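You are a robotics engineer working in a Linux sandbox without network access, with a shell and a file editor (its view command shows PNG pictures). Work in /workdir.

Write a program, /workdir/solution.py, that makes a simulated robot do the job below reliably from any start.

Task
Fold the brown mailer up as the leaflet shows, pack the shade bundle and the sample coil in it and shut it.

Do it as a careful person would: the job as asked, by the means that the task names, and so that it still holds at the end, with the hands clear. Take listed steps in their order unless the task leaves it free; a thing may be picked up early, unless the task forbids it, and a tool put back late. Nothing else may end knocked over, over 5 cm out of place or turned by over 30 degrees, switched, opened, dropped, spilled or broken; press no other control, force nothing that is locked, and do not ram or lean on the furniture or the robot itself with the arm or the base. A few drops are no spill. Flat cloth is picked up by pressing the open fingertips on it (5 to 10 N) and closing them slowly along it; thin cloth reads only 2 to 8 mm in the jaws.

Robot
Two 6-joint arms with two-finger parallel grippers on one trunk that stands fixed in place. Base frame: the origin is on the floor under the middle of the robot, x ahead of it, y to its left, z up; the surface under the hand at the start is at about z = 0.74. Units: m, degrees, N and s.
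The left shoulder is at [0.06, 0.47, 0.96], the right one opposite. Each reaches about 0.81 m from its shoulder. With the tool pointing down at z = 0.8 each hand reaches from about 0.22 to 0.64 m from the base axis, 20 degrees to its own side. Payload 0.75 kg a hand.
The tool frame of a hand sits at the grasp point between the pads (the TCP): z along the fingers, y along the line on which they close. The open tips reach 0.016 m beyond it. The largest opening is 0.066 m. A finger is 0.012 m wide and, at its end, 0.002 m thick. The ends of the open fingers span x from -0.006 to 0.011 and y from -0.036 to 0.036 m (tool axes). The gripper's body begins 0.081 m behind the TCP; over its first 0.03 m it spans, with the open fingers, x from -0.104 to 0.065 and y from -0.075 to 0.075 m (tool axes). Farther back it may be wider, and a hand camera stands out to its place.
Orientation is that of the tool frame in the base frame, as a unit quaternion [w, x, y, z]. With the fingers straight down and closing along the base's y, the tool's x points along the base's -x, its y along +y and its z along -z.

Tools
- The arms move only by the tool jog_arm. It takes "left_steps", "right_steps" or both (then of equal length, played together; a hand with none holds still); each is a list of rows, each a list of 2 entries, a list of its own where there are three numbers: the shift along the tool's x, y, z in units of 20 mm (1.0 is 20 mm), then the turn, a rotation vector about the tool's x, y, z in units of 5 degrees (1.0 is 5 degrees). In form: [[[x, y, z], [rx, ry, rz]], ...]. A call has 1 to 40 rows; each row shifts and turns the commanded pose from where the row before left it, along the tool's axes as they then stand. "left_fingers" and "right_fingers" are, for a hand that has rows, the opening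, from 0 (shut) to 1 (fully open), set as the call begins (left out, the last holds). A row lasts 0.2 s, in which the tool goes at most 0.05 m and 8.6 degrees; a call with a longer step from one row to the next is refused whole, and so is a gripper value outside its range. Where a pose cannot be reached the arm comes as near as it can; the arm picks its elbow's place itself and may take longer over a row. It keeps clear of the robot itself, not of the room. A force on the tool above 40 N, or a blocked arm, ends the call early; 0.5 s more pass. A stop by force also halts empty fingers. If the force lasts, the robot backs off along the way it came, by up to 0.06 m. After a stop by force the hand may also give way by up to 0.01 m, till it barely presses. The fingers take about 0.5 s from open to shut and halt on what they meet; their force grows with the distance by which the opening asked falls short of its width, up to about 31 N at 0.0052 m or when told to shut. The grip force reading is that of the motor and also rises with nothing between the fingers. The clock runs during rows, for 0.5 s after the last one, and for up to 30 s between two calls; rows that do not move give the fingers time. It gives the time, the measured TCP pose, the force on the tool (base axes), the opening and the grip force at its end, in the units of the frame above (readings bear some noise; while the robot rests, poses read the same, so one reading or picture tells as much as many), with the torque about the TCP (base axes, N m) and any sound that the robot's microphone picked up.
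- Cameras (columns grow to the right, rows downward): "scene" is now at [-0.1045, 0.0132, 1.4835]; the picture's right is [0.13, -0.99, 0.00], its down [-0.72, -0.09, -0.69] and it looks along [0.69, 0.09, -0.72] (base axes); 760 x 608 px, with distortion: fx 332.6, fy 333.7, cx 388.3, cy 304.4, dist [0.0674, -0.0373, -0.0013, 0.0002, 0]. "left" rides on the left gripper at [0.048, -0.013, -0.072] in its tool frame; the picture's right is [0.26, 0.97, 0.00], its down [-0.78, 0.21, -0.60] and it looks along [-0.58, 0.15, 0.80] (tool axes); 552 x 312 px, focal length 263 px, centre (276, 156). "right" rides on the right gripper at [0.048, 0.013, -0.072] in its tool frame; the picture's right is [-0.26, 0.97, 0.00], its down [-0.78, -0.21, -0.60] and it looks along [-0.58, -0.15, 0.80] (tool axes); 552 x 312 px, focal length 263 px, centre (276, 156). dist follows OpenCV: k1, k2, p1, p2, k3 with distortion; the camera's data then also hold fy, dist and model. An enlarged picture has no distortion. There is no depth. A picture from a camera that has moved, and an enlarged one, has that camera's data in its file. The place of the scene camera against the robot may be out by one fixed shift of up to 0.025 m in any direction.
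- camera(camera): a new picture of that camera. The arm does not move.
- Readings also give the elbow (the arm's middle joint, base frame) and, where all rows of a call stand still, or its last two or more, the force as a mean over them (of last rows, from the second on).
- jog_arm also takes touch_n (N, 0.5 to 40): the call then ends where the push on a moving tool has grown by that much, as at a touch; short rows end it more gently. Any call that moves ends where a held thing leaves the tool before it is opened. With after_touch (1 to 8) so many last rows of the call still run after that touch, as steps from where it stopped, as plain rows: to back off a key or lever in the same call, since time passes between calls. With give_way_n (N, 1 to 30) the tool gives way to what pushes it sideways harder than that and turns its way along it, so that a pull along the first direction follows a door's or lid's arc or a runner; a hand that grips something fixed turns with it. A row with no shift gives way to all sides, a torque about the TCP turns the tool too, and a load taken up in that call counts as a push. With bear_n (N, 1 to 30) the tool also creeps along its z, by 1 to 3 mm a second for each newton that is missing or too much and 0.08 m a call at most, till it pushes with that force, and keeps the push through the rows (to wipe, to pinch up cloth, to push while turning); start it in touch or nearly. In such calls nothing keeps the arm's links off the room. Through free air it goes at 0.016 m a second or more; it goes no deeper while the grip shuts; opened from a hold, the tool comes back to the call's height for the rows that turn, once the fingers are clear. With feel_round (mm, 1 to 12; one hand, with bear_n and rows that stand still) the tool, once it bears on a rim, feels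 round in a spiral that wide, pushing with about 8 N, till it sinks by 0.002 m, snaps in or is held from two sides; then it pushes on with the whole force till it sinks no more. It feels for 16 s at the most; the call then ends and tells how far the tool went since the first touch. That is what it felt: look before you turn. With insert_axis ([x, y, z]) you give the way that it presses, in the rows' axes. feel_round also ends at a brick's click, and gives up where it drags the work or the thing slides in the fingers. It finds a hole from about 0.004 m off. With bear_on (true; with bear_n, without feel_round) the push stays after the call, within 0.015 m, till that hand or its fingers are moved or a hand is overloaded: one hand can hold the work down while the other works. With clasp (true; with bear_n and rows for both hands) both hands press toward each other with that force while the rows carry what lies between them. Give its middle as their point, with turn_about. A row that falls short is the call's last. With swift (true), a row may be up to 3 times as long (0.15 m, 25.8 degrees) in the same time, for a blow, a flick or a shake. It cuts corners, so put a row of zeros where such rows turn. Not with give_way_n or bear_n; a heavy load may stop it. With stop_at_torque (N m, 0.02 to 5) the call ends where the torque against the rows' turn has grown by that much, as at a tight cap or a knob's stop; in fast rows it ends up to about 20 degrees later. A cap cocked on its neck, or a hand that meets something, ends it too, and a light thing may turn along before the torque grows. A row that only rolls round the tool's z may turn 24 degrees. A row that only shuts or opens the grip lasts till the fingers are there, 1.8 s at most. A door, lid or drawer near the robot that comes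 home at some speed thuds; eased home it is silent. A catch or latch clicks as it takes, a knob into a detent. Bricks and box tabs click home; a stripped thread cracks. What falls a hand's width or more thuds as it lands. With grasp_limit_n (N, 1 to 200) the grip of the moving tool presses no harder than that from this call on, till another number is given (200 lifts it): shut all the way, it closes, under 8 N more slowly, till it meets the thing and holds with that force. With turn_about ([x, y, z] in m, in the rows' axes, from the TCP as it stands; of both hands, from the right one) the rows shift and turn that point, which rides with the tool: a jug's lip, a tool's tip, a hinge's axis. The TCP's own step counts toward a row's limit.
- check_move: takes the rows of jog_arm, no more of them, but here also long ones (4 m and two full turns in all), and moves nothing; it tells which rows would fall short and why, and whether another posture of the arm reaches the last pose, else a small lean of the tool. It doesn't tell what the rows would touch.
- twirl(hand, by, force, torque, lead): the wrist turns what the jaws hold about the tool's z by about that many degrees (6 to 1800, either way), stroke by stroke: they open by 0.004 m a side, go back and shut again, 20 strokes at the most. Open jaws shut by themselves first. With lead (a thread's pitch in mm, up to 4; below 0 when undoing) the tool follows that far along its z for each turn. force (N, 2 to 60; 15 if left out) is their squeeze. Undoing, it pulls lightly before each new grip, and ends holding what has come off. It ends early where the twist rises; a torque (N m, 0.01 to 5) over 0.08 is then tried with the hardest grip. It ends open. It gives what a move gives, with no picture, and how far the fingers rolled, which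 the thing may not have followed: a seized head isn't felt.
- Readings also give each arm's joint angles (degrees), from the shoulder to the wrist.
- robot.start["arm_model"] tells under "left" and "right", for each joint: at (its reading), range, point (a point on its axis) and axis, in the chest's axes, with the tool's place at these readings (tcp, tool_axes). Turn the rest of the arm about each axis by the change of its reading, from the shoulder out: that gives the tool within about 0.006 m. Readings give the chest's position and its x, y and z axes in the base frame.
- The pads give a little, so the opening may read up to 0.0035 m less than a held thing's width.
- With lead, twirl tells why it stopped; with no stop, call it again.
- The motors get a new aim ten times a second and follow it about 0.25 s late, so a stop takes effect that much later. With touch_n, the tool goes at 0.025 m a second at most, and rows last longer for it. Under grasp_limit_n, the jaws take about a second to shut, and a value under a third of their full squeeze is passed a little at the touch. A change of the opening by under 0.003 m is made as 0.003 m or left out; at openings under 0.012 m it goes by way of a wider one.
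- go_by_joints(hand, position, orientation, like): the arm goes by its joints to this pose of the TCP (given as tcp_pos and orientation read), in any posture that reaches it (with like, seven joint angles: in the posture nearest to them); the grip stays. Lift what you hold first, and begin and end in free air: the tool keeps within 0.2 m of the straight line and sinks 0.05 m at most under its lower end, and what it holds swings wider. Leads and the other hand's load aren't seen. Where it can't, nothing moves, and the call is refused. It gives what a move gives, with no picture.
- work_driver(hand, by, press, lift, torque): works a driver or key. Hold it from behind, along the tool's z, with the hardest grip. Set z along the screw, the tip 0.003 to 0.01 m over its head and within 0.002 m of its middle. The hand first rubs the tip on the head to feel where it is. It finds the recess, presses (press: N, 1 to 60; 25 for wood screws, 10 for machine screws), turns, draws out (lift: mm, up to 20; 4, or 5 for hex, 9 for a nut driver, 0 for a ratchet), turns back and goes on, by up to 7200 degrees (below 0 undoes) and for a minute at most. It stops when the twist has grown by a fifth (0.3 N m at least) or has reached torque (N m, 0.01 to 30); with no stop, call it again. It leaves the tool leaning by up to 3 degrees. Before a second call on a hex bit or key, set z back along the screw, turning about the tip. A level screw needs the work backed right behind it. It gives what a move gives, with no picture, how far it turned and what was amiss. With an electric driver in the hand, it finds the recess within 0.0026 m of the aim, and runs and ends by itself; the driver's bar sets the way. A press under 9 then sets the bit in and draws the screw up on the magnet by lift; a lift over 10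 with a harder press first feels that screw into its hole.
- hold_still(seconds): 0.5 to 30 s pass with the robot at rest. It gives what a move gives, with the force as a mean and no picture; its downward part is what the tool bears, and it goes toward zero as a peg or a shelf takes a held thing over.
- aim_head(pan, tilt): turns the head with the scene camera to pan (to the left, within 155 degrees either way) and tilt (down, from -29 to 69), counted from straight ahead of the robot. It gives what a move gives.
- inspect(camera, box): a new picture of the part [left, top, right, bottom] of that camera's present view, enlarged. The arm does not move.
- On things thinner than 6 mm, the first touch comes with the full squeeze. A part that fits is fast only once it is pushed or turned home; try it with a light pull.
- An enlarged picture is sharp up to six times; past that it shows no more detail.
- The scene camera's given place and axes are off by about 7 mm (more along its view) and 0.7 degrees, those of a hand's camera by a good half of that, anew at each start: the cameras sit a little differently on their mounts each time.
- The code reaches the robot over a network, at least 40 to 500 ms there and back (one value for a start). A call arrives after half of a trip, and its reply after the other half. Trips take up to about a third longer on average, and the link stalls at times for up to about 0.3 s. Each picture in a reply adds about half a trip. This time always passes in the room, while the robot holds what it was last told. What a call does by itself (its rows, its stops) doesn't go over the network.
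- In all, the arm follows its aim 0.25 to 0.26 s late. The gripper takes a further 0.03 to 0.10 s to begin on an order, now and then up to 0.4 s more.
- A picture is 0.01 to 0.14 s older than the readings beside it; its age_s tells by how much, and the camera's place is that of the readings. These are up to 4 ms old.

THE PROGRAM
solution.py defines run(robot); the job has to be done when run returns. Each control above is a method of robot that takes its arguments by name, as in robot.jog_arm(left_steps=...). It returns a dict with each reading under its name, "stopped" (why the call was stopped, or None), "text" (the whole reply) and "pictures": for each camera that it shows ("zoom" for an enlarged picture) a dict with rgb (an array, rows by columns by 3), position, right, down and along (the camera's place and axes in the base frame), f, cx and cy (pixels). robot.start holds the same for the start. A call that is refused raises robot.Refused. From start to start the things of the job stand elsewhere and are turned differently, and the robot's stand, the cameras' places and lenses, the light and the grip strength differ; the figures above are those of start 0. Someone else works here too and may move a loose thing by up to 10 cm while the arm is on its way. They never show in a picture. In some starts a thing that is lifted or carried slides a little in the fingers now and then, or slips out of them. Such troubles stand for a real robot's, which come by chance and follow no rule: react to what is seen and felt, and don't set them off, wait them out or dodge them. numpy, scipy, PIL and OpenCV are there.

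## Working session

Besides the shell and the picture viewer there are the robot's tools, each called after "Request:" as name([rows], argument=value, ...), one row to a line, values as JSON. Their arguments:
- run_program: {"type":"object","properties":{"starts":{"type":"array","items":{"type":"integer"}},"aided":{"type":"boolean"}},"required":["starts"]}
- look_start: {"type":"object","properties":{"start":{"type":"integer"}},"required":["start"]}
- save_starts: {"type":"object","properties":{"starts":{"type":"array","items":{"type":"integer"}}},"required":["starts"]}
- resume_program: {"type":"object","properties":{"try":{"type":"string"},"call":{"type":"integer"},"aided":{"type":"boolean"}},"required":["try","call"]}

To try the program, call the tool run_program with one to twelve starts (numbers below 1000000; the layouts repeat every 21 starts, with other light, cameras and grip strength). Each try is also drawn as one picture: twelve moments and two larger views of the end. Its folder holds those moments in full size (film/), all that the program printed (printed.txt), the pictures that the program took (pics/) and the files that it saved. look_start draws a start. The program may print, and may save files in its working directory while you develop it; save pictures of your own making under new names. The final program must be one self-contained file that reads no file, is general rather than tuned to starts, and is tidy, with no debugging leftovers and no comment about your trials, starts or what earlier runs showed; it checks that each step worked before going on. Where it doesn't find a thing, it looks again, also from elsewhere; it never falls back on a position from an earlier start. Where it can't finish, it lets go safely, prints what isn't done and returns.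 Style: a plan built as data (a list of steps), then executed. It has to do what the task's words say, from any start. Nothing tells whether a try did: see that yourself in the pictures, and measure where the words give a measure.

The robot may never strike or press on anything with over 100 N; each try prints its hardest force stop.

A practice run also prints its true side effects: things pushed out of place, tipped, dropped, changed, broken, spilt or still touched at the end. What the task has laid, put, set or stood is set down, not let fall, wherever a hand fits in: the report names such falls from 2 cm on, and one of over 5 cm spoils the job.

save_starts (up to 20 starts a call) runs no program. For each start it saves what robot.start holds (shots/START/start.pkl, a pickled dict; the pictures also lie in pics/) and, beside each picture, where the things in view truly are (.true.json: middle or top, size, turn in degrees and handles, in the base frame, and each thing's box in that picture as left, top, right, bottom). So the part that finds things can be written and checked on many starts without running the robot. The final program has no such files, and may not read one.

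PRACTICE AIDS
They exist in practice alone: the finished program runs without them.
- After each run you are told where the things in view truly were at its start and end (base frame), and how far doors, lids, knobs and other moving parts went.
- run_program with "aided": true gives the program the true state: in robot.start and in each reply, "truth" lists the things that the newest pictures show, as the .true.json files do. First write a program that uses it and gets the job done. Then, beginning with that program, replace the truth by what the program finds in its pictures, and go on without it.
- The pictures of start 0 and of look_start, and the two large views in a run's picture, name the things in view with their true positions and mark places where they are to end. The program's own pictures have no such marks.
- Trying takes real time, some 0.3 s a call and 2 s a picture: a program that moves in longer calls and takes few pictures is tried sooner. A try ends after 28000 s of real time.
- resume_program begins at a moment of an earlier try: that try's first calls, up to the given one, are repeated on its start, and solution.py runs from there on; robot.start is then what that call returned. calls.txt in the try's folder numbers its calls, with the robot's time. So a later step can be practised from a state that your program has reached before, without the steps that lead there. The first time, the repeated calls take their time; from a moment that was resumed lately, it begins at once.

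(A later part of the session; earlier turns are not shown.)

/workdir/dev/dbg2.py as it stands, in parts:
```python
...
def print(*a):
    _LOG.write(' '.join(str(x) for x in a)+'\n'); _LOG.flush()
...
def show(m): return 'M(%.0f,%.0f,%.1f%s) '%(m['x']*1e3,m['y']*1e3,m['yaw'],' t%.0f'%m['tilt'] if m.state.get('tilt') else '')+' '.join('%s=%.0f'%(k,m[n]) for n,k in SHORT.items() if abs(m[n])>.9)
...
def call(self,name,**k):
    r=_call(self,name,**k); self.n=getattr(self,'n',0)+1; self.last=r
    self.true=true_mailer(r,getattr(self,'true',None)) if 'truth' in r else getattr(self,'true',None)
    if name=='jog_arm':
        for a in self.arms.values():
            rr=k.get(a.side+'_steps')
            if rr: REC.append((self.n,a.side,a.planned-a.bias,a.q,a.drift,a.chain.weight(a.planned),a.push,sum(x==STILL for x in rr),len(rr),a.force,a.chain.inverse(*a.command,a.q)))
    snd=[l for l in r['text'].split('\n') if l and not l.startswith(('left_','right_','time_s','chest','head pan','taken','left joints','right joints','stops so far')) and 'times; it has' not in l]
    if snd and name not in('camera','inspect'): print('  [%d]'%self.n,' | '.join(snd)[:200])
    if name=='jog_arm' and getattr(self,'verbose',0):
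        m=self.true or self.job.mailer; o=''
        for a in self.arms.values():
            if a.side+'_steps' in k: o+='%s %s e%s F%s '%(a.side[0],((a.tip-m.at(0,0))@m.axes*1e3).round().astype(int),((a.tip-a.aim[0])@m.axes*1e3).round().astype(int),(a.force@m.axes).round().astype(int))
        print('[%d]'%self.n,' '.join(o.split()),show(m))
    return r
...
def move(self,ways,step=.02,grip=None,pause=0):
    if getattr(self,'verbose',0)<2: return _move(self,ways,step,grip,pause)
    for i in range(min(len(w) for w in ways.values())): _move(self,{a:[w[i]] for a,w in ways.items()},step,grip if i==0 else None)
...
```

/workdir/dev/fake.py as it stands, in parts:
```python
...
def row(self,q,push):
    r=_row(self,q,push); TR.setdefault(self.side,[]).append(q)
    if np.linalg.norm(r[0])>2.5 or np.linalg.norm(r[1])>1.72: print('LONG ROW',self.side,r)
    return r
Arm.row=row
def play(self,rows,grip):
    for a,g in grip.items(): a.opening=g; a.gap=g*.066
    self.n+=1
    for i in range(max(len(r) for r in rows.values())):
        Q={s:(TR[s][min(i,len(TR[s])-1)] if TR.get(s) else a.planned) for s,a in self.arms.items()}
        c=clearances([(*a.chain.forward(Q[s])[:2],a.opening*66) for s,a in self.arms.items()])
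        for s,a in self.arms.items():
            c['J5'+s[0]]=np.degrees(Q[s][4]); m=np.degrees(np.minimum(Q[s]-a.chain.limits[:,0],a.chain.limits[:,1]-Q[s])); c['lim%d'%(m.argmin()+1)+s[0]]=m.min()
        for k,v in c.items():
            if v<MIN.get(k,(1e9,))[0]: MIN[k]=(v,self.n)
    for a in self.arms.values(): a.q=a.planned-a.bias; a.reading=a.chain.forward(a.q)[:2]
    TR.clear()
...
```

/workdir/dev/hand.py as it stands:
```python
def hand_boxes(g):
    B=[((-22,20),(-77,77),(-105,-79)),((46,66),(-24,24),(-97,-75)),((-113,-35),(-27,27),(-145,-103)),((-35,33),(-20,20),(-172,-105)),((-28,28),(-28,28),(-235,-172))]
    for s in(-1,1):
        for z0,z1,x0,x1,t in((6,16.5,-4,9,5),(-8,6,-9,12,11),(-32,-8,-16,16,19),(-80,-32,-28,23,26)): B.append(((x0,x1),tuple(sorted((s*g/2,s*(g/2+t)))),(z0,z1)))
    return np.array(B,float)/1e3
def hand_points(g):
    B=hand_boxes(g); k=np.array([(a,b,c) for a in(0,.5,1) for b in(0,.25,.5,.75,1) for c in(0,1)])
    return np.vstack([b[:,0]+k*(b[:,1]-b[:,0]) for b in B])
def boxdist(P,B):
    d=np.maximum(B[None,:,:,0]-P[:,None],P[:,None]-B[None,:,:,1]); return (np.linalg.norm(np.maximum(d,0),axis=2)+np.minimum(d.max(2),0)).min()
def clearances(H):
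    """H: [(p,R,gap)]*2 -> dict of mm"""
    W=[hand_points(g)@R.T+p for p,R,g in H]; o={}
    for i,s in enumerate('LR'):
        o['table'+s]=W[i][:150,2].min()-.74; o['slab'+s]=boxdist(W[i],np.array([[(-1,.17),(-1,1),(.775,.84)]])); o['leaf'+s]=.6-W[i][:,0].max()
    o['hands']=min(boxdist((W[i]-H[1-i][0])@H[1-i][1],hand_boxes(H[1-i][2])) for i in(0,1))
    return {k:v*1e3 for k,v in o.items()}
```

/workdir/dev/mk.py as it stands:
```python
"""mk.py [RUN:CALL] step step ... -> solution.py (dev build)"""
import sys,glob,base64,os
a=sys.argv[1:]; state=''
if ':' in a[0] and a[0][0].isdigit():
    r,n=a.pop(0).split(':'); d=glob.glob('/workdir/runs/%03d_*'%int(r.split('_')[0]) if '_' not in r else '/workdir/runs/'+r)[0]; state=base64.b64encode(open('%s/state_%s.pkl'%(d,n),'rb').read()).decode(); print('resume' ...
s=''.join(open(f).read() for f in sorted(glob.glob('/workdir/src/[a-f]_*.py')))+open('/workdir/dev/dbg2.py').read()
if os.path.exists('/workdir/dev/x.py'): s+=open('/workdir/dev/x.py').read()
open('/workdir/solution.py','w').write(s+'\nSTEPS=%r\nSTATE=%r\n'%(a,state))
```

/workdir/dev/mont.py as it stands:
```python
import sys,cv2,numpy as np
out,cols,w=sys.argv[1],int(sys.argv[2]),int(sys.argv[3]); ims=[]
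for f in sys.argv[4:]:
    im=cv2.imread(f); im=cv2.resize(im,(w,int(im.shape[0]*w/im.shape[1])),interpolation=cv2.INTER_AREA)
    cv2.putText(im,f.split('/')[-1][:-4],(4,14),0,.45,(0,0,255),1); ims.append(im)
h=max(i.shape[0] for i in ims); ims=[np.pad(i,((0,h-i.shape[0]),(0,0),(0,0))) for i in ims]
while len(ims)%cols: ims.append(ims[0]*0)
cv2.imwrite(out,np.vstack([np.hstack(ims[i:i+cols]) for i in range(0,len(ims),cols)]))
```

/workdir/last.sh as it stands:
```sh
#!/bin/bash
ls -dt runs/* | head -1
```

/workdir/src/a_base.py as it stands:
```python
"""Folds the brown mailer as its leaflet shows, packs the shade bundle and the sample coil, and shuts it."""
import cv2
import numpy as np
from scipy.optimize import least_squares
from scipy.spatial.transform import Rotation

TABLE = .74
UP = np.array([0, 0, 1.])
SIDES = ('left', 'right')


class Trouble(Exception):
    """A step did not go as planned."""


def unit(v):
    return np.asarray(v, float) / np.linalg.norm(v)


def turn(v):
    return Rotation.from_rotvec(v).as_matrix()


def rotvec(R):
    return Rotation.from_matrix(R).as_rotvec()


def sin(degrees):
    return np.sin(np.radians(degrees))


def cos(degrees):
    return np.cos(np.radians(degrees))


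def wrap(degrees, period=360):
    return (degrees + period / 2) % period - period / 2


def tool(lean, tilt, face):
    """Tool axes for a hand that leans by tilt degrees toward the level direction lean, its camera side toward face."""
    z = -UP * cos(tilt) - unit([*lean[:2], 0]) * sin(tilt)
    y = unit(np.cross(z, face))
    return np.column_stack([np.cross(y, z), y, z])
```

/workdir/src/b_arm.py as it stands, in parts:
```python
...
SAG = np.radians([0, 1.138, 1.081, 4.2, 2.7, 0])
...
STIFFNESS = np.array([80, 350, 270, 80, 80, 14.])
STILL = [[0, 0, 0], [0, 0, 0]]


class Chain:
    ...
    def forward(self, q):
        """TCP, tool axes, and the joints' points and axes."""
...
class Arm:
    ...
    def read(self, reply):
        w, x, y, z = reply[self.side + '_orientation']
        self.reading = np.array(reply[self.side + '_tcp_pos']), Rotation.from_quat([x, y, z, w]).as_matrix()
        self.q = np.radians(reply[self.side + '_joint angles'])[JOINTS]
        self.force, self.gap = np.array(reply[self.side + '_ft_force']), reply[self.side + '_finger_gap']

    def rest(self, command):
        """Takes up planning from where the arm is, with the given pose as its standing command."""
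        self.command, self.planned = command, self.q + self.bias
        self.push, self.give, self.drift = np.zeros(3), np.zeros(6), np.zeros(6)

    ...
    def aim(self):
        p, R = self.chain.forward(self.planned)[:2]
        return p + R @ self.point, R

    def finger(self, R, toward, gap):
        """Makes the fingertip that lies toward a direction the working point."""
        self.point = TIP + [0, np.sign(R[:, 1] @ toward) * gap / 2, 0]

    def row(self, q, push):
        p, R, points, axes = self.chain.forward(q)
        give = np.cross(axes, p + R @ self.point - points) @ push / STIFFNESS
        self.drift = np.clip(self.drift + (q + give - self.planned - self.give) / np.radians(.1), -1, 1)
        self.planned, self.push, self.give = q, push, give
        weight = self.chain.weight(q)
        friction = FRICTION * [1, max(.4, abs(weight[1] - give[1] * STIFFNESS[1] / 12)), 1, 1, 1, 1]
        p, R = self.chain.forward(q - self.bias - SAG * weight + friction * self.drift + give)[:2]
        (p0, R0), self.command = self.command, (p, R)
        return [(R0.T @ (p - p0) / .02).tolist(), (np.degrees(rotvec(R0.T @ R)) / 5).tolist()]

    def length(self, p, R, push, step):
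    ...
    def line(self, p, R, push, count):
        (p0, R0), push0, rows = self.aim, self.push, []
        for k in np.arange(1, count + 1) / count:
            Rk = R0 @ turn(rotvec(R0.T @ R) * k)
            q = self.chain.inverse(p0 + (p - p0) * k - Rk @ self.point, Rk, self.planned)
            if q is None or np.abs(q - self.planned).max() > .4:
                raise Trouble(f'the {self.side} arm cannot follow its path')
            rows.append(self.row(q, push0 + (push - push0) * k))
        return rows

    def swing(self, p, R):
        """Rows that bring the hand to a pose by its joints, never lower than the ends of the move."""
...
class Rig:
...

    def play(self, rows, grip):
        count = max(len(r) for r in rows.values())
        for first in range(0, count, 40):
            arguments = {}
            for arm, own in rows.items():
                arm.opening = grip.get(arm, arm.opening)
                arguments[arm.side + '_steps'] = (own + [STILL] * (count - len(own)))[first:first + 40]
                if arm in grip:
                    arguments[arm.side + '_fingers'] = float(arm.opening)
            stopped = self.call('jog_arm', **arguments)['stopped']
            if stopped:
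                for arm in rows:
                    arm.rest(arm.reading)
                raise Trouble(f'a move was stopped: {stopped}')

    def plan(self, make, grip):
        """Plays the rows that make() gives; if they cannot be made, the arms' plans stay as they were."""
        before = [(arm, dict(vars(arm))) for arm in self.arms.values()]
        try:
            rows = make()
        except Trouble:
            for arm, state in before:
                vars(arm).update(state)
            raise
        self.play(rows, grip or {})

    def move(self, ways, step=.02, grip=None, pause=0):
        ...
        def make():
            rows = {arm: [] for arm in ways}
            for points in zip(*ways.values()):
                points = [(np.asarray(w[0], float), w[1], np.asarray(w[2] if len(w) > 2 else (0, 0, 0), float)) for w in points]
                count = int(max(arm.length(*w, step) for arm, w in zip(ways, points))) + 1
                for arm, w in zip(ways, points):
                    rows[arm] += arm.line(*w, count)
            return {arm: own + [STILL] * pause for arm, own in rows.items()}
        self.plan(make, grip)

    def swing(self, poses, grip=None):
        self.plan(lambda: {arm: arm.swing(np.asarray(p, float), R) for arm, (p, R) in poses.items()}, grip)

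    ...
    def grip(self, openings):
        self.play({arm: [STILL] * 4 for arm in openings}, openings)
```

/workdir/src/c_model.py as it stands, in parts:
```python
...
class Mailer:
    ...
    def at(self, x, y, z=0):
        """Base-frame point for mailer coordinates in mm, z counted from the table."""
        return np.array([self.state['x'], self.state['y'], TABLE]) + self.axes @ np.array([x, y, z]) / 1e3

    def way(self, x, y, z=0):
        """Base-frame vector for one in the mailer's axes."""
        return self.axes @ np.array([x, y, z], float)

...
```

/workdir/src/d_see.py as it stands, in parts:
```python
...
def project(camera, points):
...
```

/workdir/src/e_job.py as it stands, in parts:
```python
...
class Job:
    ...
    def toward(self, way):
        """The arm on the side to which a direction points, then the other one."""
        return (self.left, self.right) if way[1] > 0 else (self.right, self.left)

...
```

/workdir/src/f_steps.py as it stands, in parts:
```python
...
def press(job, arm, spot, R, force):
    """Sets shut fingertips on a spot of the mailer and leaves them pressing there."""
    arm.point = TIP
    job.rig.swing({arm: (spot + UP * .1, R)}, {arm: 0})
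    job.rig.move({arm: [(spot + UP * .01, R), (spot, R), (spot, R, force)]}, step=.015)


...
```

View /tmp/m.png

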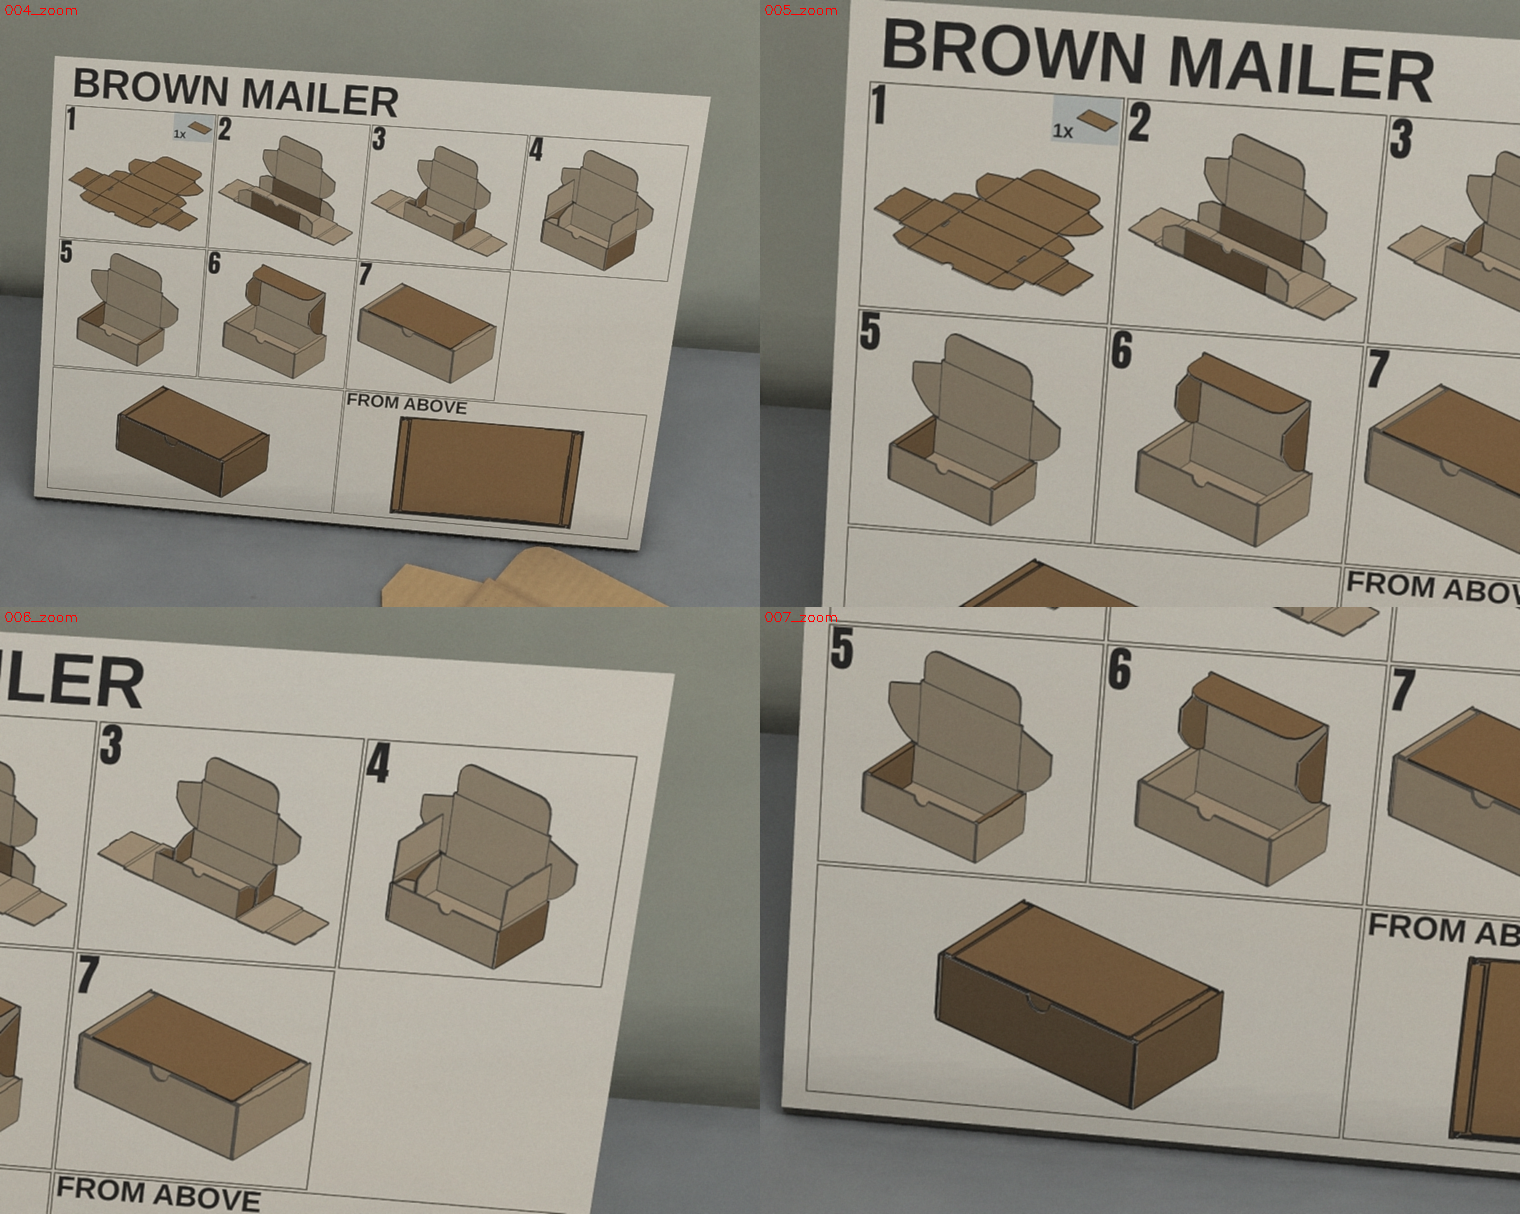

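```bash
cd /workdir; cat > dev/x.py <<'EOF'
def hold_front(job):
    m=job.mailer; holder,worker=job.toward(m.way(0,1))
    press(job,holder,m.at(-25*holder.sign,20,3),tool(m.way(0,1),42,m.way(0,-1)),m.way(0,-5,-22))
def trial(job,tilt,pre,top=40,x=-25,follow=0,tan=4,step=.012,side=0,gap=.066,dt=5):
    m=job.mailer=job.rig.true or job.mailer; holder,arm=job.toward(m.way(0,1)); x*=holder.sign; out=m.way(0,-1); r=.0572; hinge=m.at(x,-51.5,0)
    pose=lambda t:turn(np.cross(out,UP)*np.radians(t*follow))@turn(out*np.radians(side))@tool(out,tilt,m.way(-holder.sign,0))
    R=pose(0); arm.finger(R,out,gap)
    e=hinge+out*r
    job.rig.swing({arm:(e+out*.012+UP*.03,R)},{arm:gap/.066})
    job.rig.move({arm:[(e+out*.01+UP*.01,R),(e+out*.008,R),(e+out*.008,R,-UP*4),(e+out*.003,R,-UP*4-out*2),(e,R,-UP*4-out*3),(e,R,-UP*2-out*pre)]},step=.008)
    def st():
        m=job.rig.true; t=(arm.tip-m.at(0,-51.5))@m.axes*1e3; return '(r%.1f a%.1f w%.1f F%s)'%(np.hypot(t[1],t[2]),np.degrees(np.arctan2(t[2],-t[1])),m['front'],(arm.force@m.axes).round())
    o=st()
    for t in range(dt,top+1,dt):
        u=out*cos(t)+UP*sin(t); n=-out*sin(t)+UP*cos(t); job.rig.move({arm:[(hinge+u*r,pose(t),-u*pre+n*tan)]},step=step); o+=st()
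        if t>12 and job.rig.true['front']<t*.4: break
    print(o)
    job.rig.move({arm:[(arm.aim[0]+out*.03,arm.aim[1])]}); print(show(job.rig.true))
EOF
python3 dev/mk.py 35:57 'trial(job,5,14,follow=.5,gap=.055)'
```

```text
resume runs/035_start2 57
```

Request:
resume_program(try="runs/035_start2", call=57, aided=true)

```text
start 2: the program ran to its end; ended at 173 s after 8 calls; force stops 0; side effects: mailer is still touched; picture: runs/037_start2/film.png
truly, at the start (base frame, m): brown mailer middle [0.341, -0.035, 0.741], turned -90.0 degrees; shade bundle middle [0.622, -0.321, 0.748], turned -50.0 degrees; brown mailer inside top [0.345, -0.035, 0.743], turned -90.0 degrees; sample coil middle [0.448, 0.323, 0.749], turned 30.0 degrees; brown mailer right inner wall middle [0.342, -0.223, 0.741], turned to -0.0 degrees (shut 90.0, open 0.0); brown mailer right wall top middle [0.342, -0.191, 0.741], turned to -0.0 degrees (shut 90.0, open 0.0); brown mailer right outer wall middle [0.342, -0.158, 0.741], turned to -0.0 degrees (shut 90.0, open 0.0); brown mailer right back ear middle [0.421, -0.147, 0.741], turned to 0.0 degrees (shut 90.0, open 0.0); brown mailer left wall top middle [0.341, 0.121, 0.741], turned to -0.0 degrees (shut 90.0, open 0.0); brown mailer right front ear middle [0.262, -0.147, 0.741], turned to -0.0 degrees (shut 90.0, open 0.0); brown mailer left inner wall middle [0.341, 0.153, 0.741], turned to -0.0 degrees (shut 90.0, open 0.0); brown mailer left outer wall middle [0.341, 0.088, 0.741], turned to -0.0 degrees (shut 90.0, open 0.0); brown mailer left front ear middle [0.262, 0.077, 0.741], turned to -0.0 degrees (shut 90.0, open 0.0); brown mailer left back ear middle [0.421, 0.078, 0.741], turned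 to 0.0 degrees (shut 90.0, open 0.0); brown mailer right lid wing middle [0.502, -0.138, 0.741], turned to 0.0 degrees (shut 90.0, open 0.0); brown mailer back wall middle [0.423, -0.035, 0.741], turned to -0.0 degrees (shut 90.0, open 0.0)
truly, at the end (base frame, m): brown mailer middle [0.356, -0.045, 0.741], turned -4.0 degrees; shade bundle middle [0.622, -0.321, 0.748], turned -50.0 degrees; brown mailer inside top [0.357, -0.041, 0.743], turned -4.0 degrees; sample coil middle [0.448, 0.323, 0.749], turned 30.0 degrees; brown mailer front wall middle [0.351, -0.126, 0.742], turned to 0.1 degrees (shut 90.0, open 0.0); brown mailer back wall middle [0.362, 0.036, 0.741], turned to 0.0 degrees (shut 90.0, open 0.0); brown mailer left back ear middle [0.25, 0.042, 0.742], turned to 0.1 degrees (shut 90.0, open 0.0); brown mailer left front ear middle [0.239, -0.116, 0.742], turned to 0.1 degrees (shut 90.0, open 0.0); brown mailer left outer wall middle [0.234, -0.036, 0.742], turned to 0.0 degrees (shut 90.0, open 0.0); brown mailer lid middle [0.368, 0.115, 0.742], turned to 0.0 degrees (shut 90.0, open 0.0); brown mailer left wall top middle [0.201, -0.034, 0.742], turned to -0.0 degrees (shut 90.0, open 0.0); brown mailer right front ear middle [0.463, -0.133, 0.742], turned to 0.1 degrees (shut 90.0, open 0.0); brown mailer right back ear middle [0.474, 0.026, 0.742], turned to 0.1 degrees (shut 90.0, open 0.0); brown mailer left lid wing middle [0.265, 0.123, 0.742], turned to 0.1 degrees (shut 90.0, open 0.0); brown mailer right outer wall middle [0.479, -0.054, 0.741], turned to 0.0 degrees (shut 90.0, open 0.0); brown mailer left inner wall middle [0.169, -0.032, 0.742], turned to -0.0 degrees (shut 90.0, open 0.0)
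truly, parts that move: brown mailer right inner wall turns from 90 (shut) to 0 (open) degrees: -0 at the start, -0 to -0 on the way, -0 at the end; brown mailer right wall top turns from 90 (shut) to 0 (open) degrees: -0 at the start, -0 to -0 on the way, -0 at the end; brown mailer right outer wall turns from 90 (shut) to 0 (open) degrees: -0 at the start, -0 to -0 on the way, 0 at the end; brown mailer right back ear turns from 90 (shut) to 0 (open) degrees: 0 at the start, 0 to 0.1 on the way, 0.1 at the end; brown mailer left wall top turns from 90 (shut) to 0 (open) degrees: -0 at the start, -0 to -0 on the way, -0 at the end; brown mailer right front ear turns from 90 (shut) to 0 (open) degrees: -0 at the start, -0 to 0.1 on the way, 0.1 at the end; brown mailer left inner wall turns from 90 (shut) to 0 (open) degrees: -0 at the start, -0 to -0 on the way, -0 at the end; brown mailer left outer wall turns from 90 (shut) to 0 (open) degrees: -0 at the start, -0 to -0 on the way, 0 at the end
```

```bash
cd /workdir; cat $(./last.sh)/log.txt
```

```text
== trial(job,5,14,follow=.5,gap=.055)
(r56.9 a0.1 w0.0 F[ -1. -15.  -2.])(r56.9 a6.0 w5.8 F[ -5. -19.  -0.])(r56.9 a7.4 w7.5 F[ -4. -20.   2.])(r57.0 a11.3 w10.9 F[ -3. -20.   1.])(r56.9 a15.0 w14.6 F[ -4. -20.   1.])(r38.2 a41.4 w0.1 F[-3. -5.  2.])
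M(356,-45,-4.3) 
   saved 65
```

```bash
cd /workdir; cat > dev/x.py <<'EOF'
def hold_front(job):
    m=job.mailer; holder,worker=job.toward(m.way(0,1))
    press(job,holder,m.at(-25*holder.sign,20,3),tool(m.way(0,1),42,m.way(0,-1)),m.way(0,-5,-22))
def trial(job,tilt,pre,top=40,x=-25,follow=0,tan=4,step=.012,side=0,gap=.066,dt=4,down=4):
    if job.rig.true['front']>5: return
    m=job.mailer=job.rig.true or job.mailer; holder,arm=job.toward(m.way(0,1)); x*=holder.sign; out=m.way(0,-1); r=.0572; hinge=m.at(x,-51.5,0)
    pose=lambda t:turn(np.cross(out,UP)*np.radians(t*follow))@turn(out*np.radians(side))@tool(out,tilt,m.way(-holder.sign,0))
    R=pose(0); arm.finger(R,out,gap)
    if side: arm.point=arm.point+[.005*np.sign(-R[2,0]),0,0]
    e=hinge+out*r
    job.rig.swing({arm:(e+out*.012+UP*.03,R)},{arm:gap/.066})
    job.rig.move({arm:[(e+out*.01+UP*.01,R),(e+out*.008,R),(e+out*.008,R,-UP*down),(e+out*.003,R,-UP*down-out*2),(e,R,-UP*down-out*3),(e,R,-UP*2-out*pre)]},step=.008)
    def st():
        m=job.rig.true; t=(arm.tip-m.at(0,-51.5))@m.axes*1e3; return '(%.0f %.1f w%.1f d%.1f)'%(t[0],np.hypot(t[1],t[2]),m['front'],np.degrees(np.arctan2(t[2],-t[1]))-m['front'])
    o=st()
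    for t in range(dt,top+1,dt):
        u=out*cos(t)+UP*sin(t); n=-out*sin(t)+UP*cos(t); job.rig.move({arm:[(hinge+u*r,pose(t),-u*pre+n*tan)]},step=step); o+=st()
        if t>7 and job.rig.true['front']<t*.3: break
    print(o)
    job.rig.move({arm:[(arm.aim[0]+out*.03,arm.aim[1])]}); print(show(job.rig.true))
EOF
python3 dev/mk.py 35:57 'trial(job,5,10,follow=0)' 'trial(job,5,10,follow=1,gap=.055)' 'trial(job,5,10,follow=1,gap=.055,side=20)' 'trial(job,5,10,follow=1,gap=.055,side=-20)' 'trial(job,5,20,follow=1,gap=.055)' 'trial(job,5,10,follow=0,side=20)'
```

```text
resume runs/035_start2 57
```

Request:
resume_program(try="runs/035_start2", call=57, aided=true)

```text
start 2: the program ran to its end; ended at 189 s after 20 calls; force stops 0; side effects: mailer is still touched; mailer front is still touched; picture: runs/038_start2/film.png
truly, at the start (base frame, m): brown mailer middle [0.341, -0.035, 0.741], turned -90.0 degrees; shade bundle middle [0.622, -0.321, 0.748], turned -50.0 degrees; brown mailer inside top [0.345, -0.035, 0.743], turned -90.0 degrees; sample coil middle [0.448, 0.323, 0.749], turned 30.0 degrees; brown mailer right inner wall middle [0.342, -0.223, 0.741], turned to -0.0 degrees (shut 90.0, open 0.0); brown mailer right wall top middle [0.342, -0.191, 0.741], turned to -0.0 degrees (shut 90.0, open 0.0); brown mailer right outer wall middle [0.342, -0.158, 0.741], turned to -0.0 degrees (shut 90.0, open 0.0); brown mailer right back ear middle [0.421, -0.147, 0.741], turned to 0.0 degrees (shut 90.0, open 0.0); brown mailer left wall top middle [0.341, 0.121, 0.741], turned to -0.0 degrees (shut 90.0, open 0.0); brown mailer right front ear middle [0.262, -0.147, 0.741], turned to -0.0 degrees (shut 90.0, open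 0.0); brown mailer left inner wall middle [0.341, 0.153, 0.741], turned to -0.0 degrees (shut 90.0, open 0.0); brown mailer left outer wall middle [0.341, 0.088, 0.741], turned to -0.0 degrees (shut 90.0, open 0.0); brown mailer left front ear middle [0.262, 0.077, 0.741], turned to -0.0 degrees (shut 90.0, open 0.0); brown mailer left back ear middle [0.421, 0.078, 0.741], turned to 0.0 degrees (shut 90.0, open 0.0); brown mailer right lid wing middle [0.502, -0.138, 0.741], turned to 0.0 degrees (shut 90.0, open 0.0); brown mailer back wall middle [0.423, -0.035, 0.741], turned to -0.0 degrees (shut 90.0, open 0.0)
truly, at the end (base frame, m): brown mailer middle [0.357, -0.045, 0.741], turned -4.0 degrees; shade bundle middle [0.622, -0.321, 0.748], turned -50.0 degrees; brown mailer inside top [0.357, -0.041, 0.743], turned -4.0 degrees; sample coil middle [0.448, 0.323, 0.749], turned 30.0 degrees; brown mailer front wall middle [0.351, -0.122, 0.756], turned to 30.1 degrees (shut 90.0, open 0.0); brown mailer back wall middle [0.362, 0.036, 0.742], turned to 0.0 degrees (shut 90.0, open 0.0); brown mailer left front ear middle [0.239, -0.113, 0.756], turned to 0.1 degrees (shut 90.0, open 0.0); brown mailer left back ear middle [0.25, 0.042, 0.742], turned to 0.1 degrees (shut 90.0, open 0.0); brown mailer left outer wall middle [0.234, -0.036, 0.742], turned to 0.0 degrees (shut 90.0, open 0.0); brown mailer lid middle [0.368, 0.115, 0.742], turned to 0.0 degrees (shut 90.0, open 0.0); brown mailer left wall top middle [0.201, -0.034, 0.742], turned to -0.0 degrees (shut 90.0, open 0.0); brown mailer right front ear middle [0.463, -0.129, 0.756], turned to 0.1 degrees (shut 90.0, open 0.0); brown mailer right back ear middle [0.474, 0.026, 0.742], turned to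 0.1 degrees (shut 90.0, open 0.0); brown mailer left lid wing middle [0.265, 0.122, 0.742], turned to 0.1 degrees (shut 90.0, open 0.0); brown mailer right outer wall middle [0.479, -0.054, 0.742], turned to 0.0 degrees (shut 90.0, open 0.0); brown mailer left inner wall middle [0.169, -0.032, 0.742], turned to -0.0 degrees (shut 90.0, open 0.0)
truly, parts that move: brown mailer right inner wall turns from 90 (shut) to 0 (open) degrees: -0 at the start, -0 to -0 on the way, -0 at the end; brown mailer right wall top turns from 90 (shut) to 0 (open) degrees: -0 at the start, -0 to -0 on the way, -0 at the end; brown mailer right outer wall turns from 90 (shut) to 0 (open) degrees: -0 at the start, -0 to -0 on the way, 0 at the end; brown mailer right back ear turns from 90 (shut) to 0 (open) degrees: 0 at the start, 0 to 0.1 on the way, 0.1 at the end; brown mailer left wall top turns from 90 (shut) to 0 (open) degrees: -0 at the start, -0 to -0 on the way, -0 at the end; brown mailer right front ear turns from 90 (shut) to 0 (open) degrees: -0 at the start, -0 to 0.1 on the way, 0.1 at the end; brown mailer left inner wall turns from 90 (shut) to 0 (open) degrees: -0 at the start, -0 to -0 on the way, -0 at the end; brown mailer left outer wall turns from 90 (shut) to 0 (open) degrees: -0 at the start, -0 to -0 on the way, 0 at the end
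```

```bash
cd /workdir; cat $(./last.sh)/log.txt
```

```text
== trial(job,5,10,follow=0)
(-27 58.0 w0.1 d0.2)(-27 57.8 w1.8 d0.2)(-27 57.7 w5.2 d0.2)(-27 57.8 w8.4 d0.2)(-27 58.0 w10.1 d0.5)(-27 58.1 w13.4 d0.7)(-34 44.4 w0.1 d37.6)
M(356,-45,-4.3) 
   saved 66
== trial(job,5,10,follow=1,gap=.055)
  [77] stopped in row 1 (right hand): the held thing left the tool; the commanded pose is now the measured one
           ~~~~~~~~~~~~^^^^^^^^^^^^^^^^^^^^^^^^^^^^^^^^^^^^^^^^^^^^^^^^^^^^
  File "solution.py", line 657, in move
    if getattr(self,'verbose',0)<2: return _move(self,ways,step,grip,pause)
                                           ~~~~~^^^^^^^^^^^^^^^^^^^^^^^^^^^
  File "solution.py", line 247, in move
    self.plan(make, grip)
    ~~~~~~~~~^^^^^^^^^^^^
  File "solution.py", line 235, in plan
    self.play(rows, grip or {})
    ~~~~~~~~~^^^^^^^^^^^^^^^^^^
  File "solution.py", line 224, in play
    raise Trouble(f'a move was stopped: {stopped}')
<run_path>.Trouble: a move was stopped: stopped in row 1 (right hand): the held thing left the tool; the commanded pose is now the measured one
```

```bash
cd /workdir; python3 - <<'EOF'
import re
s=open('src/b_arm.py').read()
s=s.replace('''        p, R = self.chain.forward(q - self.bias - SAG * weight + friction * self.drift + give)[:2]
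        (p0, R0), self.command = self.command, (p, R)
        return [(R0.T @ (p - p0) / .02).tolist(), (np.degrees(rotvec(R0.T @ R)) / 5).tolist()]
''','''        return self.chain.forward(q - self.bias - SAG * weight + friction * self.drift + give)[:2]

    def steps(self, poses):
        """Rows of jog_arm that lead the command through poses."""
        rows = []
        for p, R in poses:
            (p0, R0), self.command = self.command, (p, R)
            rows.append([(R0.T @ (p - p0) / .02).tolist(), (np.degrees(rotvec(R0.T @ R)) / 5).tolist()])
        return rows
''')
s=s.replace('''    def row(self, q, push):
''','''    def row(self, q, push):
        """The pose to command for the arm to stand at q and exert push."""
''')
old=s[s.index('    def play(self, rows, grip):'):s.index('    def plan(self, make, grip):')]
new='''    def play(self, poses, grip, pause=0):
        """Commands the poses row by row. A brushed flap that leaves the fingers ends a call, but not the move."""
        count, done = max(len(own) for own in poses.values()) + pause, 0
        poses = {arm: own + [own[-1] if own else arm.command] * (count - len(own)) for arm, own in poses.items()}
        while done < count:
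            arguments = {}
            for arm, own in poses.items():
                arguments[arm.side + '_steps'] = arm.steps(own[done:done + 40])
                if arm in grip:
                    arm.opening = arguments[arm.side + '_fingers'] = float(grip[arm])
            stopped = self.call('jog_arm', **arguments)['stopped']
            if not stopped:
                done += 40
            elif 'left the tool' in stopped and not self.carrying:
                row = re.search(r'row (\\d+)', stopped)
                done = min(done + int(row.group(1)) - 1, count - 1) if row else count - 1
                for arm in poses:
                    arm.command = arm.reading
            else:
                for arm in poses:
                    arm.rest(arm.reading)
                raise Trouble(f'a move was stopped: {stopped}')

'''
s=s.replace(old,new)
s=s.replace('''    def plan(self, make, grip):''','''    def plan(self, make, grip, pause=0):''')
s=s.replace('''        self.play(rows, grip or {})''','''        self.play(rows, grip or {}, pause)''')
s=s.replace('''            return {arm: own + [STILL] * pause for arm, own in rows.items()}
        self.plan(make, grip)''','''            return rows
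        self.plan(make, grip, pause)''')
s=s.replace('''self.play({arm: [STILL] * 4 for arm in openings}, openings)''','''self.play({arm: [] for arm in openings}, openings, 4)''')
s=s.replace('''self.robot, self.heard = robot, \'\'''','''self.robot, self.heard, self.carrying = robot, '', False''')
s=s.replace('STILL = [[0, 0, 0], [0, 0, 0]]\n','')
open('src/b_arm.py','w').write(s)
s=open('src/a_base.py').read()
s=s.replace('import cv2\n','import re\n\nimport cv2\n'); open('src/a_base.py','w').write(s)
s=open('dev/dbg2.py').read()
s=s.replace("sum(x==STILL for x in rr)","sum(np.abs(x).max()<1e-6 for x in rr)"); open('dev/dbg2.py','w').write(s)
s=open('dev/fake.py').read()
s=s.replace("    if np.linalg.norm(r[0])>2.5 or np.linalg.norm(r[1])>1.72: print('LONG ROW',self.side,r)\n","")
s=s.replace("def play(self,rows,grip):\n","def play(self,rows,grip,pause=0):\n    for a,own in rows.items():\n        for r in a.steps(own):\n            if np.linalg.norm(r[0])>2.5 or np.linalg.norm(r[1])>1.72: print('LONG ROW',a.side,r)\n")
s=s.replace("for i in range(max(len(r) for r in rows.values())):","for i in range(max(1,*[len(r) for r in rows.values()])):")
open('dev/fake.py','w').write(s)
s=open('dev/x.py').read()
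s=s.replace("if job.rig.true['front']>5: return","if job.rig.true['front']>3: return")
open('dev/x.py','w').write(s)
EOF
python3 dev/mk.py 35:57 'trial(job,5,10,follow=.5,gap=.055)' 'trial(job,7,10,follow=.75,gap=.055)'  'trial(job,5,10,follow=1,gap=.055)'
```

```text
resume runs/035_start2 57
```

Request:
resume_program(try="runs/035_start2", call=57, aided=true)

```text
start 2: the program ran to its end; ended at 204 s after 30 calls; force stops 0; side effects: none; picture: runs/039_start2/film.png
truly, at the start (base frame, m): brown mailer middle [0.341, -0.035, 0.741], turned -90.0 degrees; shade bundle middle [0.622, -0.321, 0.748], turned -50.0 degrees; brown mailer inside top [0.345, -0.035, 0.743], turned -90.0 degrees; sample coil middle [0.448, 0.323, 0.749], turned 30.0 degrees; brown mailer right inner wall middle [0.342, -0.223, 0.741], turned to -0.0 degrees (shut 90.0, open 0.0); brown mailer right wall top middle [0.342, -0.191, 0.741], turned to -0.0 degrees (shut 90.0, open 0.0); brown mailer right outer wall middle [0.342, -0.158, 0.741], turned to -0.0 degrees (shut 90.0, open 0.0); brown mailer right back ear middle [0.421, -0.147, 0.741], turned to 0.0 degrees (shut 90.0, open 0.0); brown mailer left wall top middle [0.341, 0.121, 0.741], turned to -0.0 degrees (shut 90.0, open 0.0); brown mailer right front ear middle [0.262, -0.147, 0.741], turned to -0.0 degrees (shut 90.0, open 0.0); brown mailer left inner wall middle [0.341, 0.153, 0.741], turned to -0.0 degrees (shut 90.0, open 0.0); brown mailer left outer wall middle [0.341, 0.088, 0.741], turned to -0.0 degrees (shut 90.0, open 0.0); brown mailer left front ear middle [0.262, 0.077, 0.741], turned to -0.0 degrees (shut 90.0, open 0.0); brown mailer left back ear middle [0.421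, 0.078, 0.741], turned to 0.0 degrees (shut 90.0, open 0.0); brown mailer right lid wing middle [0.502, -0.138, 0.741], turned to 0.0 degrees (shut 90.0, open 0.0); brown mailer back wall middle [0.423, -0.035, 0.741], turned to -0.0 degrees (shut 90.0, open 0.0)
truly, at the end (base frame, m): brown mailer middle [0.362, -0.041, 0.741], turned -4.0 degrees; shade bundle middle [0.622, -0.321, 0.748], turned -50.0 degrees; brown mailer inside top [0.362, -0.037, 0.743], turned -4.0 degrees; sample coil middle [0.448, 0.323, 0.749], turned 30.0 degrees; brown mailer front wall middle [0.357, -0.121, 0.747], turned to 11.2 degrees (shut 90.0, open 0.0); brown mailer back wall middle [0.368, 0.04, 0.742], turned to 0.0 degrees (shut 90.0, open 0.0); brown mailer left front ear middle [0.245, -0.113, 0.747], turned to 0.1 degrees (shut 90.0, open 0.0); brown mailer left back ear middle [0.255, 0.045, 0.742], turned to 0.3 degrees (shut 90.0, open 0.0); brown mailer left outer wall middle [0.239, -0.033, 0.742], turned to 0.4 degrees (shut 90.0, open 0.0); brown mailer lid middle [0.373, 0.119, 0.742], turned to -0.0 degrees (shut 90.0, open 0.0); brown mailer left wall top middle [0.207, -0.031, 0.742], turned to -0.0 degrees (shut 90.0, open 0.0); brown mailer right front ear middle [0.469, -0.128, 0.747], turned to 0.1 degrees (shut 90.0, open 0.0); brown mailer right back ear middle [0.48, 0.031, 0.742], turned to 0.1 degrees (shut 90.0, open 0.0); brown mailer left lid wing middle [0.27, 0.126, 0.742], turned to 0.1 degrees (shut 90.0, open 0.0); brown mailer right outer wall middle [0.485, -0.049, 0.742], turned to 0.0 degrees (shut 90.0, open 0.0); brown mailer left inner wall middle [0.175, -0.029, 0.742], turned to -0.0 degrees (shut 90.0, open 0.0)
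truly, parts that move: brown mailer right inner wall turns from 90 (shut) to 0 (open) degrees: -0 at the start, -0 to -0 on the way, -0 at the end; brown mailer right wall top turns from 90 (shut) to 0 (open) degrees: -0 at the start, -0 to -0 on the way, -0 at the end; brown mailer right outer wall turns from 90 (shut) to 0 (open) degrees: -0 at the start, -0 to 0.1 on the way, 0 at the end; brown mailer right back ear turns from 90 (shut) to 0 (open) degrees: 0 at the start, 0 to 0.1 on the way, 0.1 at the end; brown mailer left wall top turns from 90 (shut) to 0 (open) degrees: -0 at the start, -0 to -0 on the way, -0 at the end; brown mailer right front ear turns from 90 (shut) to 0 (open) degrees: -0 at the start, -0 to 0.1 on the way, 0.1 at the end; brown mailer left inner wall turns from 90 (shut) to 0 (open) degrees: -0 at the start, -0 to -0 on the way, -0 at the end; brown mailer left outer wall turns from 90 (shut) to 0 (open) degrees: -0 at the start, -0 to 0.6 on the way, 0.4 at the end
```

```bash
cd /workdir; cat $(./last.sh)/log.txt
```

```text
== trial(job,5,10,follow=.5,gap=.055)
(-26 57.2 w0.0 d0.0)(-26 57.3 w5.7 d0.1)(-26 57.2 w6.8 d0.1)(-26 57.3 w9.1 d0.1)(-26 57.3 w11.7 d0.1)(-26 57.7 w15.7 d0.7)(-34 43.4 w0.0 d34.8)
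M(356,-45,-4.0) 
   saved 66
== trial(job,7,10,follow=.75,gap=.055)
(-25 57.2 w0.1 d0.4)(-26 57.3 w3.0 d0.6)(-26 57.3 w5.8 d0.6)(-26 57.3 w9.4 d0.4)(-26 52.6 w-0.0 d16.9)
M(356,-45,-4.0) 
   saved 73
== trial(job,5,10,follow=1,gap=.055)
  [85] stopped in row 1 (right hand): the held thing left the tool; the commanded pose is now the measured one
(-26 57.2 w0.2 d0.1)(-26 57.3 w2.1 d0.1)(-26 57.4 w5.6 d-0.1)(-26 57.8 w9.3 d-0.0)(-26 57.6 w12.9 d-0.1)(-27 58.0 w17.0 d-0.2)(-27 58.1 w21.0 d-0.1)(-27 57.9 w24.8 d-0.2)(-28 58.1 w28.8 d-0.5)(-28 58.3 w33.2 d-0.5)(-26 59.5 w11.2 d33.3)
M(362,-41,-3.7) F=11
   saved 87
```

```bash
cd /workdir; python3 - <<'EOF'
s=open('src/b_arm.py').read()
old=s[s.index('    def play(self, poses, grip, pause=0):'):s.index('    def plan(self, make, grip')]
new='''    def play(self, poses, grip, pause=0):
        """Commands the poses row by row. A brushed flap that leaves the fingers ends a call, but not the move."""
        count, done, moving = max(len(own) for own in poses.values()) + pause, 0, list(poses)
        poses = {arm: (poses.get(arm) or [arm.command]) for arm in self.arms.values()}
        while done < count:
            arguments = {}
            for arm in moving:
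                arguments[arm.side + '_steps'] = arm.steps((poses[arm] + poses[arm][-1:] * count)[done:min(done + 40, count)])
                if arm in grip:
                    arm.opening = arguments[arm.side + '_fingers'] = float(grip[arm])
            stopped = self.call('jog_arm', **arguments)['stopped']
            if not stopped:
                done += 40
            elif 'left the tool' in stopped and not self.carrying:
                row = re.search(r'row (\\d+)', stopped)
                done, moving = min(done + int(row.group(1)) - 1, count - 1) if row else count - 1, list(poses)
                for arm in poses:
                    arm.command = arm.reading
            else:
                for arm in poses:
                    arm.rest(arm.reading)
                raise Trouble(f'a move was stopped: {stopped}')

'''
s=s.replace(old,new); open('src/b_arm.py','w').write(s)
s=open('dev/x.py').read()
s=s.replace("dt=4,down=4):","dt=4,down=4,pics=()):")
s=s.replace("    o=st()\n","    o=st()\n    if pics: tipzoom(job,arm)\n")
s=s.replace("        if t>7 and","        if t in pics: tipzoom(job,arm)\n        if t>7 and")
s+='''def tipzoom(job,arm,w=70):
    c=job.rig.call('camera',camera=arm.side)['pictures'][arm.side]; p,R=arm.reading; u,v=project(c,(p+R@arm.point)[None])[0]
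    job.rig.call('inspect',camera=arm.side,box=[int(u-w/2),int(v-w*.4),int(u+w/2),int(v+w*.4)])
'''
open('dev/x.py','w').write(s)
EOF
python3 dev/mk.py 35:57 'trial(job,5,10,follow=.5,gap=.055,pics=(8,16,20,24))'
```

```text
resume runs/035_start2 57
```

Request:
resume_program(try="runs/035_start2", call=57, aided=true)

```text
start 2: the program ran to its end; ended at 177 s after 16 calls; force stops 0; side effects: mailer is still touched; picture: runs/040_start2/film.png
truly, at the start (base frame, m): brown mailer middle [0.341, -0.035, 0.741], turned -90.0 degrees; shade bundle middle [0.622, -0.321, 0.748], turned -50.0 degrees; brown mailer inside top [0.345, -0.035, 0.743], turned -90.0 degrees; sample coil middle [0.448, 0.323, 0.749], turned 30.0 degrees; brown mailer right inner wall middle [0.342, -0.223, 0.741], turned to -0.0 degrees (shut 90.0, open 0.0); brown mailer right wall top middle [0.342, -0.191, 0.741], turned to -0.0 degrees (shut 90.0, open 0.0); brown mailer right outer wall middle [0.342, -0.158, 0.741], turned to -0.0 degrees (shut 90.0, open 0.0); brown mailer right back ear middle [0.421, -0.147, 0.741], turned to 0.0 degrees (shut 90.0, open 0.0); brown mailer left wall top middle [0.341, 0.121, 0.741], turned to -0.0 degrees (shut 90.0, open 0.0); brown mailer right front ear middle [0.262, -0.147, 0.741], turned to -0.0 degrees (shut 90.0, open 0.0); brown mailer left inner wall middle [0.341, 0.153, 0.741], turned to -0.0 degrees (shut 90.0, open 0.0); brown mailer left outer wall middle [0.341, 0.088, 0.741], turned to -0.0 degrees (shut 90.0, open 0.0); brown mailer left front ear middle [0.262, 0.077, 0.741], turned to -0.0 degrees (shut 90.0, open 0.0); brown mailer left back ear middle [0.421, 0.078, 0.741], turned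 to 0.0 degrees (shut 90.0, open 0.0); brown mailer right lid wing middle [0.502, -0.138, 0.741], turned to 0.0 degrees (shut 90.0, open 0.0); brown mailer back wall middle [0.423, -0.035, 0.741], turned to -0.0 degrees (shut 90.0, open 0.0)
truly, at the end (base frame, m): brown mailer middle [0.356, -0.045, 0.741], turned -4.0 degrees; shade bundle middle [0.622, -0.321, 0.748], turned -50.0 degrees; brown mailer inside top [0.357, -0.041, 0.743], turned -4.0 degrees; sample coil middle [0.448, 0.323, 0.749], turned 30.0 degrees; brown mailer front wall middle [0.351, -0.126, 0.742], turned to 0.3 degrees (shut 90.0, open 0.0); brown mailer back wall middle [0.362, 0.036, 0.741], turned to 0.0 degrees (shut 90.0, open 0.0); brown mailer left back ear middle [0.25, 0.042, 0.742], turned to 0.1 degrees (shut 90.0, open 0.0); brown mailer left front ear middle [0.239, -0.116, 0.742], turned to 0.1 degrees (shut 90.0, open 0.0); brown mailer left outer wall middle [0.234, -0.036, 0.742], turned to 0.0 degrees (shut 90.0, open 0.0); brown mailer lid middle [0.368, 0.115, 0.742], turned to 0.0 degrees (shut 90.0, open 0.0); brown mailer left wall top middle [0.201, -0.034, 0.742], turned to -0.0 degrees (shut 90.0, open 0.0); brown mailer right front ear middle [0.463, -0.133, 0.742], turned to 0.1 degrees (shut 90.0, open 0.0); brown mailer right back ear middle [0.474, 0.026, 0.742], turned to 0.1 degrees (shut 90.0, open 0.0); brown mailer left lid wing middle [0.265, 0.122, 0.742], turned to 0.1 degrees (shut 90.0, open 0.0); brown mailer right outer wall middle [0.479, -0.054, 0.741], turned to 0.0 degrees (shut 90.0, open 0.0); brown mailer left inner wall middle [0.169, -0.032, 0.742], turned to -0.0 degrees (shut 90.0, open 0.0)
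truly, parts that move: brown mailer right inner wall turns from 90 (shut) to 0 (open) degrees: -0 at the start, -0 to -0 on the way, -0 at the end; brown mailer right wall top turns from 90 (shut) to 0 (open) degrees: -0 at the start, -0 to -0 on the way, -0 at the end; brown mailer right outer wall turns from 90 (shut) to 0 (open) degrees: -0 at the start, -0 to -0 on the way, 0 at the end; brown mailer right back ear turns from 90 (shut) to 0 (open) degrees: 0 at the start, 0 to 0.1 on the way, 0.1 at the end; brown mailer left wall top turns from 90 (shut) to 0 (open) degrees: -0 at the start, -0 to -0 on the way, -0 at the end; brown mailer right front ear turns from 90 (shut) to 0 (open) degrees: -0 at the start, -0 to 0.1 on the way, 0.1 at the end; brown mailer left inner wall turns from 90 (shut) to 0 (open) degrees: -0 at the start, -0 to -0 on the way, -0 at the end; brown mailer left outer wall turns from 90 (shut) to 0 (open) degrees: -0 at the start, -0 to -0 on the way, 0 at the end
```

```bash
cd /workdir; cat $(./last.sh)/log.txt; ls $(./last.sh)/pics | grep zoom.png | tail -5;  python3 dev/mont.py /tmp/m.png 3 500 $(ls $(./last.sh)/pics/*zoom.png | tail -5) $(ls $(./last.sh)/pics/*right.png | tail -1)
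```

```text
== trial(job,5,10,follow=.5,gap=.055,pics=(8,16,20,24))
(-27 57.1 w0.1 d-0.1)(-27 57.1 w5.3 d-0.2)(-27 57.4 w6.5 d-0.1)(-26 57.6 w9.0 d-0.1)(-26 57.3 w12.1 d0.1)(-31 44.5 w0.3 d24.5)
M(356,-45,-4.3) 
   saved 73
084_zoom.png
088_zoom.png
092_zoom.png
096_zoom.png
```

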